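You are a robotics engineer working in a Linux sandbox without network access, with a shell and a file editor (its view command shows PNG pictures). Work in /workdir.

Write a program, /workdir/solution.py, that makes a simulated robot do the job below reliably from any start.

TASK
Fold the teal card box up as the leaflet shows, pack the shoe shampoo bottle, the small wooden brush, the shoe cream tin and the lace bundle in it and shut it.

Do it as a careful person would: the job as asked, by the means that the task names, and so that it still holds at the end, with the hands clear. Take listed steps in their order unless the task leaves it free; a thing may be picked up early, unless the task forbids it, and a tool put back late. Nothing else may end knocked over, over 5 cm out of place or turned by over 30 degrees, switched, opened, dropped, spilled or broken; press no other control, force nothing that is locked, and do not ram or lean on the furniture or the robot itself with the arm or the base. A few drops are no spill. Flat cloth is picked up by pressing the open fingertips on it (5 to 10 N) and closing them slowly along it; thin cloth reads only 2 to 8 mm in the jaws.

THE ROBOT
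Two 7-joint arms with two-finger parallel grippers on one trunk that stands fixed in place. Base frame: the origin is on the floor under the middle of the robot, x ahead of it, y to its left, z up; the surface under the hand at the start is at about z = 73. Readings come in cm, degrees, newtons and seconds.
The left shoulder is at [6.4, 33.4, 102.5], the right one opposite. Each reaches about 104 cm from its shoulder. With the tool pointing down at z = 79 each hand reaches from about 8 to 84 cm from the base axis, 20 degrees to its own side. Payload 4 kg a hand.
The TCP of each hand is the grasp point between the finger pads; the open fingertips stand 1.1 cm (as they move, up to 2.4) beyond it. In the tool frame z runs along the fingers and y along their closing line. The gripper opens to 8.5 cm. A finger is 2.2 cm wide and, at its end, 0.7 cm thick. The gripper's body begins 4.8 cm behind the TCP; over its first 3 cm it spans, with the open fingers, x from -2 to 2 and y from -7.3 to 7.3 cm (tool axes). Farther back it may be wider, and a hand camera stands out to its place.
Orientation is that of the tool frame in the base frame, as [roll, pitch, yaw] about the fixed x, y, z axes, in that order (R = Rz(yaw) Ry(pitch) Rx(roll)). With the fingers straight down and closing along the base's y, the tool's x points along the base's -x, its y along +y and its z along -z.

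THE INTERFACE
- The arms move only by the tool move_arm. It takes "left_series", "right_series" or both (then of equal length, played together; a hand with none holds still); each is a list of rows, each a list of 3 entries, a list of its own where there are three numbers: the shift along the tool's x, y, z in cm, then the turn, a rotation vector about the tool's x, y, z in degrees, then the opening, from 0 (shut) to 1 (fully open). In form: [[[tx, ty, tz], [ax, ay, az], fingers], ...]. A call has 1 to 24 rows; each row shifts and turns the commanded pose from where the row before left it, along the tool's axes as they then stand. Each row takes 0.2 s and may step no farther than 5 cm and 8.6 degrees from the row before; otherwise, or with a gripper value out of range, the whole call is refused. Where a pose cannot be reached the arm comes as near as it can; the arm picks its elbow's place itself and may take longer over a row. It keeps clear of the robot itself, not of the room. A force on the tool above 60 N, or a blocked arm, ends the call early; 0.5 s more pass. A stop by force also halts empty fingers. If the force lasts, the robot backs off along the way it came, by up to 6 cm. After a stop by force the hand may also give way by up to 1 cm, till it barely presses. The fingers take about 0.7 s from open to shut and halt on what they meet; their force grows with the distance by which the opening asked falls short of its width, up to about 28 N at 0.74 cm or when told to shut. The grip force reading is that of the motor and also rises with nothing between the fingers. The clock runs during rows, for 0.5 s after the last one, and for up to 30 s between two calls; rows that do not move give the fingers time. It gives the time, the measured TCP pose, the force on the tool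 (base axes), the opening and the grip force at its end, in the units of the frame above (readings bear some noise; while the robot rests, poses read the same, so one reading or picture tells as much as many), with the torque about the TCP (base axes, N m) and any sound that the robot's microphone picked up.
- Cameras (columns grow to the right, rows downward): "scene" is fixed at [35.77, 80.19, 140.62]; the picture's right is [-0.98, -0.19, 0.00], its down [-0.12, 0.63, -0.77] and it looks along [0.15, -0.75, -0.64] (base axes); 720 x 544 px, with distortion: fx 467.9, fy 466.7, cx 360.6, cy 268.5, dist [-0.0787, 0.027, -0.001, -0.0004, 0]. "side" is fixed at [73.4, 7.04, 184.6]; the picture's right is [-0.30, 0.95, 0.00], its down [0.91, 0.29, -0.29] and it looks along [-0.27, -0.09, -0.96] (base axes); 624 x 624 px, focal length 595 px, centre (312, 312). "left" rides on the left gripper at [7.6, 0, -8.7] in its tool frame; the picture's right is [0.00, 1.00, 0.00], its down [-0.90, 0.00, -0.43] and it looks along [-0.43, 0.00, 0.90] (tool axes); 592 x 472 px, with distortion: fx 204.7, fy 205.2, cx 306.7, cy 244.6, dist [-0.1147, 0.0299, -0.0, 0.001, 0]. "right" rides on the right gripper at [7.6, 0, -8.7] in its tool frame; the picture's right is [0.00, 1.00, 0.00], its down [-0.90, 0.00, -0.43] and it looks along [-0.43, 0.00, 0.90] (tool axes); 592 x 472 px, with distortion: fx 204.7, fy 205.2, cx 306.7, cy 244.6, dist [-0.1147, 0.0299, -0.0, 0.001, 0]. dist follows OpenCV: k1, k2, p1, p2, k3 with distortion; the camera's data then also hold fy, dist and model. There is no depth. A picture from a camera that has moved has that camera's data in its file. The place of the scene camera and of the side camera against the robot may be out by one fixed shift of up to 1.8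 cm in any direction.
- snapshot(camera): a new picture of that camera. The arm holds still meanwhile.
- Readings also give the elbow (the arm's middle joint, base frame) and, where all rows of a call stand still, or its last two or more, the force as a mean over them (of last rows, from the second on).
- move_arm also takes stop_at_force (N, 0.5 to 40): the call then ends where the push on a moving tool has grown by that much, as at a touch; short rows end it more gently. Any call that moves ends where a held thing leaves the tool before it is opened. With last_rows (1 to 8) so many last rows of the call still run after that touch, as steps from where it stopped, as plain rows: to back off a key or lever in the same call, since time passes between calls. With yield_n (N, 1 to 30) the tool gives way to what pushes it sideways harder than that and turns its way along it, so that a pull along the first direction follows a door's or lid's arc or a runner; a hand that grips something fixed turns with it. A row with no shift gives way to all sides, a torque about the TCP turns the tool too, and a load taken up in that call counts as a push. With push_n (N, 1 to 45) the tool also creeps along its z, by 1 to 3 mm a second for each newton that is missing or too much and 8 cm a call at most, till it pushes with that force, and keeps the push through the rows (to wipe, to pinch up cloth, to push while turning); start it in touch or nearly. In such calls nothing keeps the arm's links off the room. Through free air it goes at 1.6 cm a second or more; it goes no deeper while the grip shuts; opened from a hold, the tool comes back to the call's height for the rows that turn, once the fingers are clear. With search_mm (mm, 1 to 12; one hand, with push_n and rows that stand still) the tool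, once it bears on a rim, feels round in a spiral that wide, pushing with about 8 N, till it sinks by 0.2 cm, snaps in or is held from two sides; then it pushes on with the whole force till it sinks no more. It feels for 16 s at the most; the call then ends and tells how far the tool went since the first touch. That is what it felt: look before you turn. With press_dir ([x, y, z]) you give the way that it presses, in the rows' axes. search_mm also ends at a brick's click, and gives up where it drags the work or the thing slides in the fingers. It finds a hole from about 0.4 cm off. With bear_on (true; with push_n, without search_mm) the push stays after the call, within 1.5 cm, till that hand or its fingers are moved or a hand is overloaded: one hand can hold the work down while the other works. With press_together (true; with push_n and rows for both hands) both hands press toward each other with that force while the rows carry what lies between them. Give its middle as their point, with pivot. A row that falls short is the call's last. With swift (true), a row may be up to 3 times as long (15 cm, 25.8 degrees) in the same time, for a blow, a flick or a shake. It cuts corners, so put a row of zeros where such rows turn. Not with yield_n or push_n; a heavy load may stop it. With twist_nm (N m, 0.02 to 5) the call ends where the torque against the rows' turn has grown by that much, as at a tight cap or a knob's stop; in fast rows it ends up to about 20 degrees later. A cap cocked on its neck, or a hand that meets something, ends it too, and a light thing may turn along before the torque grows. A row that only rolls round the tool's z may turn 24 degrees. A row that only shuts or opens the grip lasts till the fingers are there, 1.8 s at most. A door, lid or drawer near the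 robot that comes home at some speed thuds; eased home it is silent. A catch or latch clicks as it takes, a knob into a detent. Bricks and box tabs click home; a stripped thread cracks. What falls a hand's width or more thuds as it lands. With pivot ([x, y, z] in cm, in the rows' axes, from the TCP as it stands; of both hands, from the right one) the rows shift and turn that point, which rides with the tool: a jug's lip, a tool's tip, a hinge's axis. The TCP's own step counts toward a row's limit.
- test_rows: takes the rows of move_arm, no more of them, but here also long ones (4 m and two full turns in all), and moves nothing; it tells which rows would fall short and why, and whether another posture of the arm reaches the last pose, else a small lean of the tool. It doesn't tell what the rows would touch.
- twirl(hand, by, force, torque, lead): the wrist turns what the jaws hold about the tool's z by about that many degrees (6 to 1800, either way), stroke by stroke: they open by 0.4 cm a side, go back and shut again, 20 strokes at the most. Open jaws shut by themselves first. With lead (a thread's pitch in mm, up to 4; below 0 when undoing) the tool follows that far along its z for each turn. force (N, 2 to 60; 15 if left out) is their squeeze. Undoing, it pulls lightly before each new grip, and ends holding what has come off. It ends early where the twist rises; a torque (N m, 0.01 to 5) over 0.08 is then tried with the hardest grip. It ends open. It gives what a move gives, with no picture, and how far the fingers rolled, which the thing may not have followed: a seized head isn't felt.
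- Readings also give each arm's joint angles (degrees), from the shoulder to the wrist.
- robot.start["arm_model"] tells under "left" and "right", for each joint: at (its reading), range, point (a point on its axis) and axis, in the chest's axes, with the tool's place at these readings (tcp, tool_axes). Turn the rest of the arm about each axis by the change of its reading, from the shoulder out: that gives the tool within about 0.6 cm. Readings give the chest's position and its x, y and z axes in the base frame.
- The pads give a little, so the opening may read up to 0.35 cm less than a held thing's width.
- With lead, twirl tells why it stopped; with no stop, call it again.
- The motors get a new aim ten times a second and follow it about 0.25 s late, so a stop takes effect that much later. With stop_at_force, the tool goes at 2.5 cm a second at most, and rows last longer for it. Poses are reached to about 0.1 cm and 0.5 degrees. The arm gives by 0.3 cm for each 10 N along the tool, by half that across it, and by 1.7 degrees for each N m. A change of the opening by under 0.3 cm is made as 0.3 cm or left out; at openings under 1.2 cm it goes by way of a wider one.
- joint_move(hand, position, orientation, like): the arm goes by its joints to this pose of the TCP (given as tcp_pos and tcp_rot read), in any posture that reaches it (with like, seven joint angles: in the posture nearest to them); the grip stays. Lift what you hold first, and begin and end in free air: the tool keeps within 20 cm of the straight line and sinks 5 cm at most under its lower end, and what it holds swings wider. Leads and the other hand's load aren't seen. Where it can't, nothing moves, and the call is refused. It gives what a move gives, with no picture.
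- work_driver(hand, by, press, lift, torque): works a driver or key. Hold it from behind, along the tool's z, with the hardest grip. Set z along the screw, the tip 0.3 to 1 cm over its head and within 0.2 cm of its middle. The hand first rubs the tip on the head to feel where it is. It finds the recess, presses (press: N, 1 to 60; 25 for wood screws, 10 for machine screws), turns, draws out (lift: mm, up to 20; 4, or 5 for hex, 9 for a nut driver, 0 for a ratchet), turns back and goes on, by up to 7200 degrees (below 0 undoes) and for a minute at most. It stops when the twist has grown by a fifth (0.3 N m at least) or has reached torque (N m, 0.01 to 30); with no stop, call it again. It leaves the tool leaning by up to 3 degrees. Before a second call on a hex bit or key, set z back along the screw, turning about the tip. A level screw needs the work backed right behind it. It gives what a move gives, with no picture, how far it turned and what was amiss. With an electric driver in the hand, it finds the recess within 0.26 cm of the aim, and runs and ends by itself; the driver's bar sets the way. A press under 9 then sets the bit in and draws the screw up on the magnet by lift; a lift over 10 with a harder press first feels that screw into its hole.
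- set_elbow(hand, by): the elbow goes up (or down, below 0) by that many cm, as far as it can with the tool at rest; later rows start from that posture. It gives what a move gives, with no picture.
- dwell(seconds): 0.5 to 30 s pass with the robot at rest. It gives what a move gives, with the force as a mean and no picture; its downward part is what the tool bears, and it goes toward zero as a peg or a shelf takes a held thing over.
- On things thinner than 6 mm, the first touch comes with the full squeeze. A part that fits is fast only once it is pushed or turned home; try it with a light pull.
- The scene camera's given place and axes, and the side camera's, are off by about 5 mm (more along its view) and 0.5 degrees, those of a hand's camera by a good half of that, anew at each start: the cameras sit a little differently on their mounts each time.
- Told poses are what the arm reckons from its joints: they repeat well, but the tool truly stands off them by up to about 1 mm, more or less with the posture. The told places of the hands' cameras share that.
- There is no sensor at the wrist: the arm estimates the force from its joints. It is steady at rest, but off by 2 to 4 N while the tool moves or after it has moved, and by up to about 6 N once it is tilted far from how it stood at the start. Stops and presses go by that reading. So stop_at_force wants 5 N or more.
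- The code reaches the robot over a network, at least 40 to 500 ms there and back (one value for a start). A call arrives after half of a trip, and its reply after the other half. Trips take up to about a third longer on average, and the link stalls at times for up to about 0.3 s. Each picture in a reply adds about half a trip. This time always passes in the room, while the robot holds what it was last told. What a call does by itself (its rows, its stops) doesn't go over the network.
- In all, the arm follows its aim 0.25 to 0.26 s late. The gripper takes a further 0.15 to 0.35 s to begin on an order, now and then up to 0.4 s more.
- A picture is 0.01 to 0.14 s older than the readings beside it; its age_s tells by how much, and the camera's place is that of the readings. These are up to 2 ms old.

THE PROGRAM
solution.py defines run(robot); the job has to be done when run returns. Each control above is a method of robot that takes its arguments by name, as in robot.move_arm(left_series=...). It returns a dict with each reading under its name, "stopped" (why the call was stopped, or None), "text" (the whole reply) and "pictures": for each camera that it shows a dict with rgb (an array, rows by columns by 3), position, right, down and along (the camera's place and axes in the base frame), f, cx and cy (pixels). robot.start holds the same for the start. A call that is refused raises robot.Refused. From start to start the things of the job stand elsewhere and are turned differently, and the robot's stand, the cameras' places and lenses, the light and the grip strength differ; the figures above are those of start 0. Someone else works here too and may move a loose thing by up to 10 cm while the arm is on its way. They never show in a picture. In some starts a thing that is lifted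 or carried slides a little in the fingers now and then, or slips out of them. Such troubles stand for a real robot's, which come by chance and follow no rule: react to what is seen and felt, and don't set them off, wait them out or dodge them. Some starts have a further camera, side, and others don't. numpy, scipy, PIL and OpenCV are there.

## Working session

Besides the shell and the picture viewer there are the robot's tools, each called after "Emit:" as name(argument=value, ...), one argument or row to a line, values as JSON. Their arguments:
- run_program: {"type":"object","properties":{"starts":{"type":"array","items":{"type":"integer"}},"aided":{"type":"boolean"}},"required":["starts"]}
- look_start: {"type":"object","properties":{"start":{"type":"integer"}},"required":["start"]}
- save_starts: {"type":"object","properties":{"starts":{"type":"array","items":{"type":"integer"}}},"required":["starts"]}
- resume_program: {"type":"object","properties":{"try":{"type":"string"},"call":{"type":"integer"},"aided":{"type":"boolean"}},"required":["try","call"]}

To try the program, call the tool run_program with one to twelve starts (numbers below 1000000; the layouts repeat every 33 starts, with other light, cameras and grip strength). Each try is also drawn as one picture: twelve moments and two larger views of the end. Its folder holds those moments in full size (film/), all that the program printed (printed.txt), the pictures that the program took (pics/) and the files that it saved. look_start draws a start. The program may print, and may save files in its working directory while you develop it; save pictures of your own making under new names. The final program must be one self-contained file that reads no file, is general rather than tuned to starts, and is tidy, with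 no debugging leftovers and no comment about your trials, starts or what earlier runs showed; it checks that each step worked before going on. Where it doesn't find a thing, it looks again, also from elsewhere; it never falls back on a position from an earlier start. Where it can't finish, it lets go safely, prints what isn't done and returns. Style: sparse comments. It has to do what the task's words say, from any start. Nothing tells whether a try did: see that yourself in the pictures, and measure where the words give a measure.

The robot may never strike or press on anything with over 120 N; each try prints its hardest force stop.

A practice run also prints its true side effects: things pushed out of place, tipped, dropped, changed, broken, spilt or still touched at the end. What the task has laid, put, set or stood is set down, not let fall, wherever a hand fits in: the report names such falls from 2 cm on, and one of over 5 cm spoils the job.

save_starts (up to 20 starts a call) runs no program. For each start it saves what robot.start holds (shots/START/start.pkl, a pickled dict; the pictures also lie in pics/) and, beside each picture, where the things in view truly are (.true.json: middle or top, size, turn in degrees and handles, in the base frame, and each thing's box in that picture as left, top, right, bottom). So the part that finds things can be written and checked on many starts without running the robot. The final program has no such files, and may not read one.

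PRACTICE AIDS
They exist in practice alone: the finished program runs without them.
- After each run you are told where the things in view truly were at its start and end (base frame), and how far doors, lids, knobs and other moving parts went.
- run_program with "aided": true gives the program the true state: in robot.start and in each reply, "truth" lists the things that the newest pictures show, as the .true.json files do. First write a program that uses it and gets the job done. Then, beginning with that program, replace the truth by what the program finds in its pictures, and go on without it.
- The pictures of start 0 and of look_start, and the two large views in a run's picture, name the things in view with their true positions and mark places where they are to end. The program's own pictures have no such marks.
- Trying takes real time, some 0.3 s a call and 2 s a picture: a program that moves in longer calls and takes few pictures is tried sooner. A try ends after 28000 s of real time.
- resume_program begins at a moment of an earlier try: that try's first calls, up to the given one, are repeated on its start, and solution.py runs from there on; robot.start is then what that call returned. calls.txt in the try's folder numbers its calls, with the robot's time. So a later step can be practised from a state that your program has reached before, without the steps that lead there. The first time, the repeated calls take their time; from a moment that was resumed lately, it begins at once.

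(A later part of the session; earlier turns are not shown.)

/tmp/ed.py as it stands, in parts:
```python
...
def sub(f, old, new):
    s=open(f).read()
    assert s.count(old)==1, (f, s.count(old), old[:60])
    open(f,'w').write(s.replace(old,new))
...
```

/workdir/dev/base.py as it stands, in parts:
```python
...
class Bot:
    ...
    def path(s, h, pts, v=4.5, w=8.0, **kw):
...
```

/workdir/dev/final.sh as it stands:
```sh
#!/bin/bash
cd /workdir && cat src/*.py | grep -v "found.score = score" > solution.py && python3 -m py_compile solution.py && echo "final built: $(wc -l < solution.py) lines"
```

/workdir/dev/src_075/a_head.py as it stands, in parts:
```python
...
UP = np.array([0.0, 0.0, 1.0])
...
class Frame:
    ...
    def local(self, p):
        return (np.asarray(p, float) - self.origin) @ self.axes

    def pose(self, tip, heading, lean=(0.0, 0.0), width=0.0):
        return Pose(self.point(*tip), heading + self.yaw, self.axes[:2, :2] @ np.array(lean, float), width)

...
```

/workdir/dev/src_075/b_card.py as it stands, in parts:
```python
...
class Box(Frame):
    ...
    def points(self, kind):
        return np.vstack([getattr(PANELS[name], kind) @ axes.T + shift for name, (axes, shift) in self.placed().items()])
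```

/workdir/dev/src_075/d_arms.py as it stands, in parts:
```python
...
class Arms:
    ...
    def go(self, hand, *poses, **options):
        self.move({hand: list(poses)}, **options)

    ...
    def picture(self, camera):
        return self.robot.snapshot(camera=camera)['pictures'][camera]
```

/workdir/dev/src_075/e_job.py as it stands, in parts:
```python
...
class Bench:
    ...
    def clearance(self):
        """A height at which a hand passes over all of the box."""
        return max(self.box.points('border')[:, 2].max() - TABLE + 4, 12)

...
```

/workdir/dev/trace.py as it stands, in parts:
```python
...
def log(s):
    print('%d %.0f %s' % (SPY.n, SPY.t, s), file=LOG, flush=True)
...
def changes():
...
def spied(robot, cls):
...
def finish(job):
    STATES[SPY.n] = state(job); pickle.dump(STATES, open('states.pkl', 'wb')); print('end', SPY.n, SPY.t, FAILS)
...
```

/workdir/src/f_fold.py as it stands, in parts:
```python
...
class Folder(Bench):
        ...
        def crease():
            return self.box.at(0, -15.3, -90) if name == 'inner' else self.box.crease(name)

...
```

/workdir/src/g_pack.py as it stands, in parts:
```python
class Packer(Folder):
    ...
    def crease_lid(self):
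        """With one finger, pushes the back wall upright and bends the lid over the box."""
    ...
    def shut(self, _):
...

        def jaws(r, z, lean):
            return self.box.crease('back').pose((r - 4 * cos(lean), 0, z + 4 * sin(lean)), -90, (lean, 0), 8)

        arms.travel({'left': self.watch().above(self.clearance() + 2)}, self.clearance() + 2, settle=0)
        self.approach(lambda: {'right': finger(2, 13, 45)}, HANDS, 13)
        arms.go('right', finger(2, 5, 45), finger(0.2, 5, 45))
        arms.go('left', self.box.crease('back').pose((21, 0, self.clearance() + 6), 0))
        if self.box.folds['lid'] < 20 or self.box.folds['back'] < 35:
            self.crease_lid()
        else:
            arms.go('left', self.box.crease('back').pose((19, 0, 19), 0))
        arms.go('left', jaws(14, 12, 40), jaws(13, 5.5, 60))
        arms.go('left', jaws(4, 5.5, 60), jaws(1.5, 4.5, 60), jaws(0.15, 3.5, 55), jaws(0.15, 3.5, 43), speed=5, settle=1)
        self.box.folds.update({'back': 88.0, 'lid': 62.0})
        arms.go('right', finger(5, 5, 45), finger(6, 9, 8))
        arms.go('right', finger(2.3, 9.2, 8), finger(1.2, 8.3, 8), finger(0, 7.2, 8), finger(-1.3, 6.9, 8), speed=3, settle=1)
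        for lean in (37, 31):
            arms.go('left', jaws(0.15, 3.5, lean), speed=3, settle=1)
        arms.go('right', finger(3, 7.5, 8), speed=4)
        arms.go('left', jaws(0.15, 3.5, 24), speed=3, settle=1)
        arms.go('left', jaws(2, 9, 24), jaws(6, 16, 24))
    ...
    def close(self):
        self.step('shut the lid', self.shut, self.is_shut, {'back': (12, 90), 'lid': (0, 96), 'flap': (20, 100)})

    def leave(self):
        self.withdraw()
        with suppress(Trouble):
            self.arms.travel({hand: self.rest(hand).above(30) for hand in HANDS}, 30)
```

```bash
cd /workdir && for s in 66 70 78; do awk '/== shut the lid/{p=1} p' runs/051_start$s/trace.txt | cut -c1-130 | head -24; echo; done | head -60
```

```text
342 716 == shut the lid 0 j3 [-29, -22]
343 719 shut:1405 l(-7.0 30.0 26.99|0 -2 -0|w8.5)
345 727 shut:1406 r(-0.1 -12.0 12.19|1 1 2|w0.0)
347 727 LOOK shut:1406 l seen 222 sh 0.75 wr 0.004 db 0.03 err 0.20 0.05 0.1 WT-3 IW+4 cpu0.2
348 729 shut:1407 r(-0.1 -10.2 4.21|1 1 1|w0.0)
349 732 shut:1408 l(0.0 30.2 28.17|-2 -1 1|w0.0)
350 734 crease_lid:1391 l(-0.0 33.8 6.97|-1 0 1|w0.0)
352 744 crease_lid:1392 l(-0.0 1.2 11.36|-0 0 1|w0.0) BW=90 LID=60 FL=48
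354 753 crease_lid:1395 l(-0.0 22.3 18.98|-1 -1 -1|w0.0) LID=31
355 757 shut:1413 l(0.1 20.2 8.98|1 1 -1|w8.0) BW=46
356 761 shut:1414 l(0.0 6.4 6.24|-0 1 1|w8.0) lbe=90 rbe=90 BW=90 LID=63
357 764 shut:1416 r(-0.1 -16.3 8.84|1 2 -0|w0.0)
358 768 shut:1417 r(-0.0 -9.1 6.59|1 -4 1|w0.0) LID=60 FL=90
359 769 shut:1419 l(0.1 6.2 6.12|-1 4 5|w8.1) LID=67 FL=100
360 770 shut:1419 l(0.1 5.9 5.72|-1 2 4|w8.1) LID=75 FL=102
361 772 shut:1420 r(-0.1 -13.3 7.28|0 0 1|w0.0) FL=97
362 774 shut:1421 l(0.0 5.6 5.13|-1 1 2|w8.0) BW=88 LID=87 FL=91
363 776 shut:1422 l(0.0 11.5 17.59|-1 1 -0|w8.0)
364 777 shut:1423 r(-0.1 -6.2 11.96|1 -1 0|w0.0)
365 780 shut:1424 r(-0.1 -6.3 5.92|1 1 2|w0.0) LID=93 FL=87
367 786 shut:1426 r(-0.1 -6.3 6.98|1 1 -0|w0.0)
369 794 check_lid:1432 l(-14.0 6.0 21.88|-0 -1 0|w8.3) r(14.0 -7.0 21.97|1 1 0|w8.5) LS=90
372 797 LOOK check_lid:1435 l seen 220 sh 0.69 wr 0.005 db 0.02 err 0.12 -0.01 0.1 lbe-10 WT-3 IW+4 cpu0.4
373 803 leave:1455 l(-10.7 48.6 29.92|-1 -1 -0|w0.0) r(-10.9 -23.4 29.95|2 0 0|w0.0)

339 725 == shut the lid 0 j3 [-37, -20]
340 728 shut:1405 l(-7.0 29.9 26.97|-1 -0 -3|w8.5)
342 736 shut:1406 r(-0.1 -11.9 12.19|-3 1 2|w0.0)
344 736 LOOK shut:1406 l seen 188 sh 0.65 wr 0.010 db 0.04 err 0.06 0.18 0.1 cpu0.2
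345 738 shut:1407 r(-0.1 -10.2 4.14|-1 0 -0|w0.0)
346 742 shut:1408 l(-0.0 30.1 28.42|-3 0 -0|w0.0)
347 745 crease_lid:1391 l(-0.1 33.7 7.08|-3 0 -1|w0.0)
349 755 crease_lid:1392 l(-0.1 1.2 11.46|-2 0 2|w0.0) BW=90 LID=59 FL=48
351 764 crease_lid:1395 l(-0.1 22.3 19.03|-1 -2 -1|w0.0) LID=30
352 768 shut:1413 l(-0.0 20.2 9.11|-4 2 -1|w8.1) BW=45
353 773 shut:1414 l(-0.1 6.3 6.27|-2 2 1|w8.1) lbe=90 rbe=90 BW=90 LID=62
354 776 shut:1416 r(-0.1 -16.3 8.82|-1 2 0|w0.0)
355 780 shut:1417 r(-0.1 -9.1 6.58|1 -1 3|w0.0) LID=59 FL=90
356 782 shut:1419 l(-0.1 6.2 6.24|-5 5 5|w8.3) LID=65 FL=98
357 783 shut:1419 l(-0.1 5.8 5.81|-4 4 4|w8.2) LID=74 FL=103
358 785 shut:1420 r(-0.1 -13.2 7.33|1 2 2|w0.0) FL=96
359 786 shut:1421 l(-0.1 5.7 5.18|-5 2 1|w8.1) LID=83 [54.2 4.7 73.1 y2 t0]
360 788 shut:1422 l(-0.1 11.5 17.54|-1 1 -1|w8.0)
361 790 shut:1423 r(-0.1 -6.3 11.87|1 4 -0|w0.0)
362 792 shut:1424 r(-0.1 -6.2 5.91|-1 1 4|w0.0) LID=91 FL=90
364 799 shut:1426 r(-0.1 -6.2 7.01|-2 2 -0|w0.0)
366 807 check_lid:1432 l(-13.9 5.9 21.90|-0 0 -1|w8.4) r(13.7 -7.1 21.99|-3 2 2|w8.5)
369 811 LOOK check_lid:1435 l seen 203 sh 0.63 wr 0.020 db 0.03 err 0.04 -0.09 0.5 lbe-13 cpu0.3
370 817 leave:1455 l(-9.7 47.8 29.89|-1 0 -2|w0.0) r(-13.0 -24.1 29.95|-0 3 1|w0.0)

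364 651 == shut the lid 0 j3 [-14, -16]
365 653 shut:1405 l(-7.0 30.0 27.01|1 1 0|w8.5)
367 660 shut:1406 r(-0.0 -11.9 12.13|0 -1 1|w0.0)
369 660 LOOK shut:1406 l seen 196 sh 0.66 wr 0.022 db 0.03 err 0.03 -0.14 -0.3 WT+3 IW-3 cpu0.2
370 662 shut:1407 r(-0.0 -10.1 4.15|0 -1 0|w0.0)
371 665 shut:1408 l(0.0 30.2 27.89|0 2 1|w0.0)
372 667 crease_lid:1391 l(0.0 33.7 6.95|1 -1 0|w0.0)
374 676 crease_lid:1392 l(-0.0 1.1 11.45|-1 0 2|w0.0) BW=90 LID=59
376 684 crease_lid:1395 l(0.0 22.3 19.06|1 1 -1|w0.0) WT=80 LID=30
377 688 shut:1413 l(-0.0 20.1 9.05|0 2 -0|w8.0) BW=45
```

```bash
cd /workdir && python3 - <<'EOF'
import sys; sys.path.insert(0,'tools')
from ed import *
f='src/g_pack.py'
sub(f,"""        if self.box.folds['lid'] < 20 or self.box.folds['back'] < 35:
            self.crease_lid()
        else:
            arms.go('left', self.box.crease('back').pose((19, 0, 19), 0))
        arms.go('left', jaws(14, 12, 40), jaws(13, 5.5, 60))
""","""        behind = 14
        if self.box.folds['lid'] < 15:
            self.crease_lid()
        else:
            behind = max(behind, self.box.crease('back').local(self.box.points('border'))[:, 0].max() + 5)
            arms.go('left', *[self.box.crease('back').pose((behind + 5, 0, z), 0) for z in (self.clearance() + 2, 19)])
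        arms.go('left', jaws(behind, 12, 40), jaws(behind - 1, 5.5, 60))
""")
EOF
cat > dev/m6.py <<'EOF'


def run(robot):
    job = spied(robot, Packer)
    try:
        job.close()
    except (Trouble, Enough) as e:
        print('GAVE UP', e)
    finish(job)
    job.leave(); job.arms.picture('scene'); log('END' + changes())
EOF
python3 dev/mk.py dev/m6.py 085_start251 428; sed -n 425,430p runs/085_start251/calls.txt; head -3 runs/085_start251/calls.txt
```

```text
built
425 829.6 s move_arm
426 829.9 s snapshot
427 831.7 s move_arm
428 831.9 s snapshot
429 834.0 s move_arm
430 840.2 s move_arm
1 8.9 s move_arm
2 10.4 s move_arm
3 10.6 s snapshot
```

Emit:
resume_program(
  try="085_start251",
  call=428,
  aided=true,
)

```text
start 251: the program ran to its end; ended at 1028 s after 82 calls; force stops 1, the hardest at 73 N; side effects: none; picture: runs/086_start251/film.png
truly, at the start (base frame, cm): teal card box middle [61.3, 22.4, 73.1], turned 151.0 degrees; shoe shampoo bottle middle [84.5, -27.6, 74.4], turned -89.0 degrees; teal card box inside top [61.2, 22.3, 73.3], turned 151.0 degrees; small wooden brush middle [77.9, -27.6, 74.5], turned -94.0 degrees; shoe cream tin middle [70.9, -27.4, 74.4], turned -91.0 degrees; lace bundle middle [64.0, -27.3, 74.3], turned -87.0 degrees; teal card box back wall middle [55.4, 11.9, 73.1], turned to -0.0 degrees (shut 90.0, open 0.0); teal card box right back ear middle [44.2, 18.5, 73.1], turned to 0.0 degrees (shut 90.0, open 0.0); teal card box right side middle [49.9, 28.8, 73.1], turned to 0.0 degrees (shut 90.0, open 0.0); teal card box lid middle [49.8, 1.8, 73.1], turned to -0.0 degrees (shut 90.0, open 0.0); teal card box right lid wing middle [39.2, 7.3, 73.1], turned to 0.0 degrees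 (shut 90.0, open 0.0); teal card box lid flap middle [44.4, -7.9, 73.1], turned to 0.0 degrees (shut 90.0, open 0.0); teal card box left back ear middle [67.0, 5.8, 73.1], turned to 0.0 degrees (shut 90.0, open 0.0); teal card box left side middle [72.7, 16.1, 73.1], turned to -0.0 degrees (shut 90.0, open 0.0); teal card box left lid wing middle [60.1, -4.4, 73.1], turned to 0.0 degrees (shut 90.0, open 0.0); teal card box front wall middle [67.2, 33.0, 73.1], turned to -0.0 degrees (shut 90.0, open 0.0)
truly, at the end (base frame, cm): teal card box middle [54.5, 2.2, 73.1], turned 1.0 degrees; shoe shampoo bottle middle [48.6, 0.5, 74.3], turned -89.0 degrees; small wooden brush middle [60.3, 0.5, 74.4], turned -90.0 degrees; shoe cream tin middle [54.4, 7.6, 74.3], turned -6.0 degrees; lace bundle middle [54.7, -0.6, 74.2], turned -90.0 degrees; teal card box wall top middle [54.6, -6.6, 79.0], turned to 84.8 degrees (shut 90.0, open 0.0); teal card box front wall middle [54.6, -6.9, 76.1], turned to 89.5 degrees (shut 90.0, open 0.0); teal card box inner wall middle [54.6, -6.2, 76.2], turned to 94.5 degrees (shut 90.0, open 0.0); teal card box lid flap middle [54.6, -5.8, 76.3], turned to 87.0 degrees (shut 90.0, open 0.0); teal card box lid middle [54.5, 3.0, 78.8], turned to 92.8 degrees (shut 90.0, open 0.0); teal card box left lid wing middle [45.0, 2.5, 76.6], turned to 94.3 degrees (shut 90.0, open 0.0); teal card box left side middle [44.4, 2.2, 76.1], turned to 89.4 degrees (shut 90.0, open 0.0); teal card box right lid wing middle [64.1, 2.7, 76.6], turned to 94.5 degrees (shut 90.0, open 0.0); teal card box right side middle [64.7, 2.3, 76.1], turned to 89.4 degrees (shut 90.0, open 0.0); teal card box left back ear middle [47.2, 11.0, 76.1], turned to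 89.6 degrees (shut 90.0, open 0.0); teal card box back wall middle [54.5, 11.5, 76.1], turned to 87.9 degrees (shut 90.0, open 0.0)
truly, parts that move: teal card box back wall turns from 90 (shut) to 0 (open) degrees: -0 at the start, -0 to 90.4 on the way, 87.9 at the end; teal card box right back ear turns from 90 (shut) to 0 (open) degrees: 0 at the start, 0 to 101 on the way, 89.4 at the end; teal card box right side turns from 90 (shut) to 0 (open) degrees: 0 at the start, 0 to 89.4 on the way, 89.4 at the end; teal card box lid turns from 90 (shut) to 0 (open) degrees: -0 at the start, -0 to 92.8 on the way, 92.8 at the end; teal card box right lid wing turns from 90 (shut) to 0 (open) degrees: 0 at the start, 0 to 95.2 on the way, 94.5 at the end; teal card box lid flap turns from 90 (shut) to 0 (open) degrees: 0 at the start, 0 to 98.2 on the way, 87 at the end; teal card box left back ear turns from 90 (shut) to 0 (open) degrees: 0 at the start, 0 to 100.6 on the way, 89.6 at the end; teal card box left side turns from 90 (shut) to 0 (open) degrees: -0 at the start, -0 to 89.4 on the way, 89.4 at the end
shut the lid: stopped in row 24 (left hand): the force on the tool passed its limit at 73 N (the readings are from after the stop); the commanded pose is now the measured one
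end 508 1022.0 ['shut the lid', 'shut the lid']
```

```bash
cd /workdir
cut -c1-150 runs/086_start251/trace.txt | grep -v -E "withdraw|inspect:89"
```

```text
428 834 == shut the lid 0 j3 [-20, -19]
429 835 shut:1508 l(-7.0 30.0 27.54|1 -1 -2|w8.5) LS=89 RS=89 lfe=90 rfe=90 rbe=88 FW=90 WT=86 IW=93 lw=95 FL=39 [54.1 3.9 73.1 y1 t0]
431 843 shut:1509 r(-0.1 -12.0 12.20|-1 -0 -2|w0.0) LID=25
433 843 LOOK shut:1509 l seen 193 sh 0.64 wr 0.026 db 0.04 err -0.08 -0.04 0.1 IW+3 LID+5 FL-4 cpu1.2
434 846 shut:1510 r(-0.1 -10.2 4.15|-2 -0 -3|w0.0) lbe=87
435 850 shut:1511 l(-0.0 30.1 31.80|-1 -0 0|w0.0)
436 852 shut:1517 l(0.0 34.6 18.99|2 -1 1|w0.0)
437 856 shut:1518 l(0.1 26.9 9.28|-3 4 6|w8.1) LID=54 rw=95 [54.1 3.6 73.2 y1 t0]
438 861   ! stopped in row 24 (left hand): the force on the tool passed its limit at 73 N (the readings are from after the stop); the commanded pose i
438 861 shut:1519 l(0.4 7.6 9.21|-1 -1 -4|w8.1) BW=70 LID=52 [54.3 2.7 73.1 y1 t0]
453 889 LOOK inspect:902 x seen 566 sh 0.77 wr 0.003 db 0.03 err -0.05 -0.17 0.1 cpu0.7
453 889 == shut the lid 1 j3 [-24, -8]
454 892 shut:1508 l(-7.1 30.2 26.91|-1 -2 -3|w8.5)
455 896 shut:1509 r(0.0 -11.9 12.20|-0 -0 -1|w0.0)
457 896 LOOK shut:1509 l seen 175 sh 0.58 wr 0.016 db 0.04 err -0.01 -0.12 -0.1 LID+5 lw+3 cpu1.2
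458 899 shut:1510 r(0.0 -10.1 4.17|-2 -0 -0|w0.0)
459 902 shut:1511 l(-0.0 30.4 29.68|0 -1 -2|w0.0)
460 904 shut:1517 l(-0.1 36.9 18.96|-1 -2 -1|w0.0)
461 908 shut:1518 l(-0.1 28.9 8.90|-1 -1 -1|w8.0) LID=28
463 916   ! stopped in row 3 (left hand): the held thing left the tool; the commanded pose is now the measured one
464 917 shut:1519 l(0.1 6.4 6.26|-3 0 -2|w8.0) lbe=90 rbe=90 BW=90 LID=62
465 920 shut:1521 r(-0.0 -16.2 8.88|-1 1 -0|w0.0)
466 924 shut:1522 r(0.0 -9.1 6.52|-0 -3 -3|w0.0) BW=86 FL=84
467 925 shut:1524 l(0.1 6.3 6.66|-3 3 12|w8.4) LID=67
468 926 shut:1524 l(0.1 6.0 6.09|-1 2 7|w8.3) LID=73 FL=98
469 927   ! stopped in row 4 (left hand): the held thing left the tool; the commanded pose is now the measured one
470 929 shut:1525 r(0.0 -13.3 7.34|-0 1 -1|w0.0) BW=90 LID=76 FL=50
471 930 shut:1526 l(0.0 5.7 5.16|-2 -1 -2|w8.0) LID=84 [54.5 2.4 73.1 y0 t0]
472 931 shut:1527 l(-0.0 11.5 17.69|1 -2 -4|w8.0) BW=58 LID=51
473 933 shut:1528 r(-0.0 -6.3 12.01|-2 1 0|w0.0)
474 935 shut:1529 r(-0.0 -6.3 5.90|1 1 -1|w0.0)
476 942 shut:1531 r(-0.0 -6.3 7.01|-2 2 -1|w0.0)
478 950 check_lid:1537 l(-13.9 6.0 21.98|1 -2 -1|w8.3) r(13.9 -7.1 21.92|-1 1 -1|w8.5) lbe=87
481 954 LOOK check_lid:1540 l seen 218 sh 0.76 wr 0.017 db 0.03 err -0.01 -0.07 -0.0 lbe-3 lw+8 rw+10 FL+39 cpu1.9
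481 954 == shut the lid 2 j3 [-38, -12]
482 960 shut:1508 l(-7.0 30.1 27.66|-1 -1 -3|w8.3) rbe=88 LID=44
484 968 shut:1509 r(-0.1 -12.0 12.16|-1 -0 -1|w0.0)
486 968 LOOK shut:1509 l seen 143 sh 0.60 wr 0.050 db 0.05 err -0.00 0.32 0.3 FL+38 cpu1.2
487 971 shut:1510 r(-0.0 -10.2 4.14|1 -1 -0|w0.0) [54.5 2.7 73.1 y1 t0]
488 975 shut:1511 l(0.0 30.2 31.89|-1 -1 -2|w0.0)
489 976 shut:1517 l(0.1 28.2 18.94|-1 -1 -2|w0.0)
490 981 shut:1518 l(-0.0 20.2 8.92|-1 -0 -2|w8.0) BW=48
491 986 shut:1519 l(0.0 6.4 6.23|-2 1 -0|w8.1) lbe=91 rbe=91 BW=90 LID=62
492 988 shut:1521 r(-0.0 -16.3 8.76|-1 1 0|w0.0) LID=64
493 992 shut:1522 r(0.0 -9.1 6.52|-0 -4 -1|w0.0) lbe=89 rbe=89 BW=85 LID=66 FL=84
494 993 shut:1524 l(0.1 6.3 6.42|-1 3 7|w8.2) LID=70 FL=91
495 995   ! stopped in row 2 (left hand): the held thing left the tool; the commanded pose is now the measured one
496 996 shut:1524 l(0.0 6.0 5.77|-2 4 1|w8.1) BW=87 LID=78 FL=97
497 998 shut:1525 r(0.0 -13.3 7.33|-2 1 -2|w0.0) FL=94
498 999 shut:1526 l(-0.1 5.6 5.25|-2 -0 -0|w8.0) LID=86 [54.5 2.2 73.1 y1 t0]
499 1001 shut:1527 l(-0.0 11.4 17.59|-1 -1 -3|w7.9)
500 1002 shut:1528 r(-0.0 -6.3 11.95|-0 1 -2|w0.0)
501 1004 shut:1529 r(-0.0 -6.3 5.96|-1 1 1|w0.0) LID=93 FL=87
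503 1011 shut:1531 r(0.0 -6.2 7.04|-1 4 -1|w0.0)
505 1018 check_lid:1537 l(-13.8 6.0 21.97|-1 -2 -2|w8.5) r(13.9 -7.0 21.98|-2 1 -2|w8.5)
508 1022 LOOK check_lid:1540 l seen 242 sh 0.74 wr 0.001 db 0.02 err -0.01 0.02 0.1 lbe-5 rw+3 cpu0.4
509 1027 leave:1560 l(-7.9 49.7 30.05|-0 -1 -2|w0.0) r(-8.8 -22.2 29.98|-1 0 -1|w0.0)
510 1027 END
```

```bash
cd /workdir && python3 - <<'EOF'
import sys; sys.path.insert(0,'tools')
from ed import *
sub('src/g_pack.py',"[:, 0].max() + 5)","[:, 0].max() + 7)")
EOF
rm -rf dev/src_087; cp -r src dev/src_087; dev/final.sh; diff -r dev/src_075 src | grep -E '^[<>]' | cut -c1-160
```

```text
final built: 1573 lines
<         arms.go(hand, at(0.6, length * 0.62), settle=2)
>         # The fingers open late: moving on at once would drag the card along.
>         arms.go(hand, arms.aim[hand].but(width=2.5), settle=3)
>         arms.go(hand, at(0.6, length * 0.62), speed=8)
<         self.approach(lambda: {hand: at(13.4, 10 if flat else 14, 0), holder: held().raised(13)}, [hand], 12)
>         self.approach(lambda: {hand: at(13.4, 10 if flat else 14, 0), holder: held().raised(13)}, [hand], self.clearance())
<         arms.go(holder, ridge.raised(4), self.rest(holder))
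>         arms.go(holder, ridge.raised(4), ridge.above(self.clearance()), self.rest(holder).above(self.clearance()))
<         self.look(*HANDS, ranges={'back': (0, 60), 'flap': (0, 90)})
>         self.look(*HANDS, ranges={'front': (54, 90), 'back': (0, 60), 'lid': (0, 36), 'flap': (0, 90)})
>     def lock_front(self):
>         self.latched = False
>         self.step('lock the front wall', self.roll_front, lambda: self.box.folds['front'] > 82 and self.arms.clicks >= 2,
>                   {'front': (0, 90), 'inner': (0, 120)})
>         self.latched = True
>         self.box.folds.update(LOCKED)
>         self.put_in_place()
> 
<         self.step('lock the front wall', self.roll_front, lambda: angle('front') > 82 and self.arms.clicks >= 2,
<                   {'front': (0, 90), 'inner': (0, 120)})
<         self.latched = True
<         self.box.folds.update(LOCKED)
<         self.put_in_place()
>         self.lock_front()
<         self.step('raise the lid', self.raise_lid, lambda: angle('back') > 20, {'back': (0, 60), 'flap': (0, 96)})
>         self.step('raise the lid', self.raise_lid, lambda: angle('back') > 15, {'back': (0, 60), 'flap': (0, 96)})
>         # The rising back wall can lever the front wall's tabs out.
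>         if angle('front') < 70:
>             self.box.folds.update(SPRUNG)
>             self.lock_front()
>         self.box.folds.update(LOCKED)
<         if self.box.folds['lid'] < 20:
>         behind = 14
>         if self.box.folds['lid'] < 15:
<             arms.go('left', self.box.crease('back').pose((19, 0, 19), 0))
<         arms.go('left', jaws(14, 12, 40), jaws(13, 5.5, 60))
>             behind = max(behind, self.box.crease('back').local(self.box.points('border'))[:, 0].max() + 7)
>             arms.go('left', *[self.box.crease('back').pose((behind + 5, 0, z), 0) for z in (self.clearance() + 2, 19)])
>         arms.go('left', jaws(behind, 12, 40), jaws(behind - 1, 5.5, 60))
```

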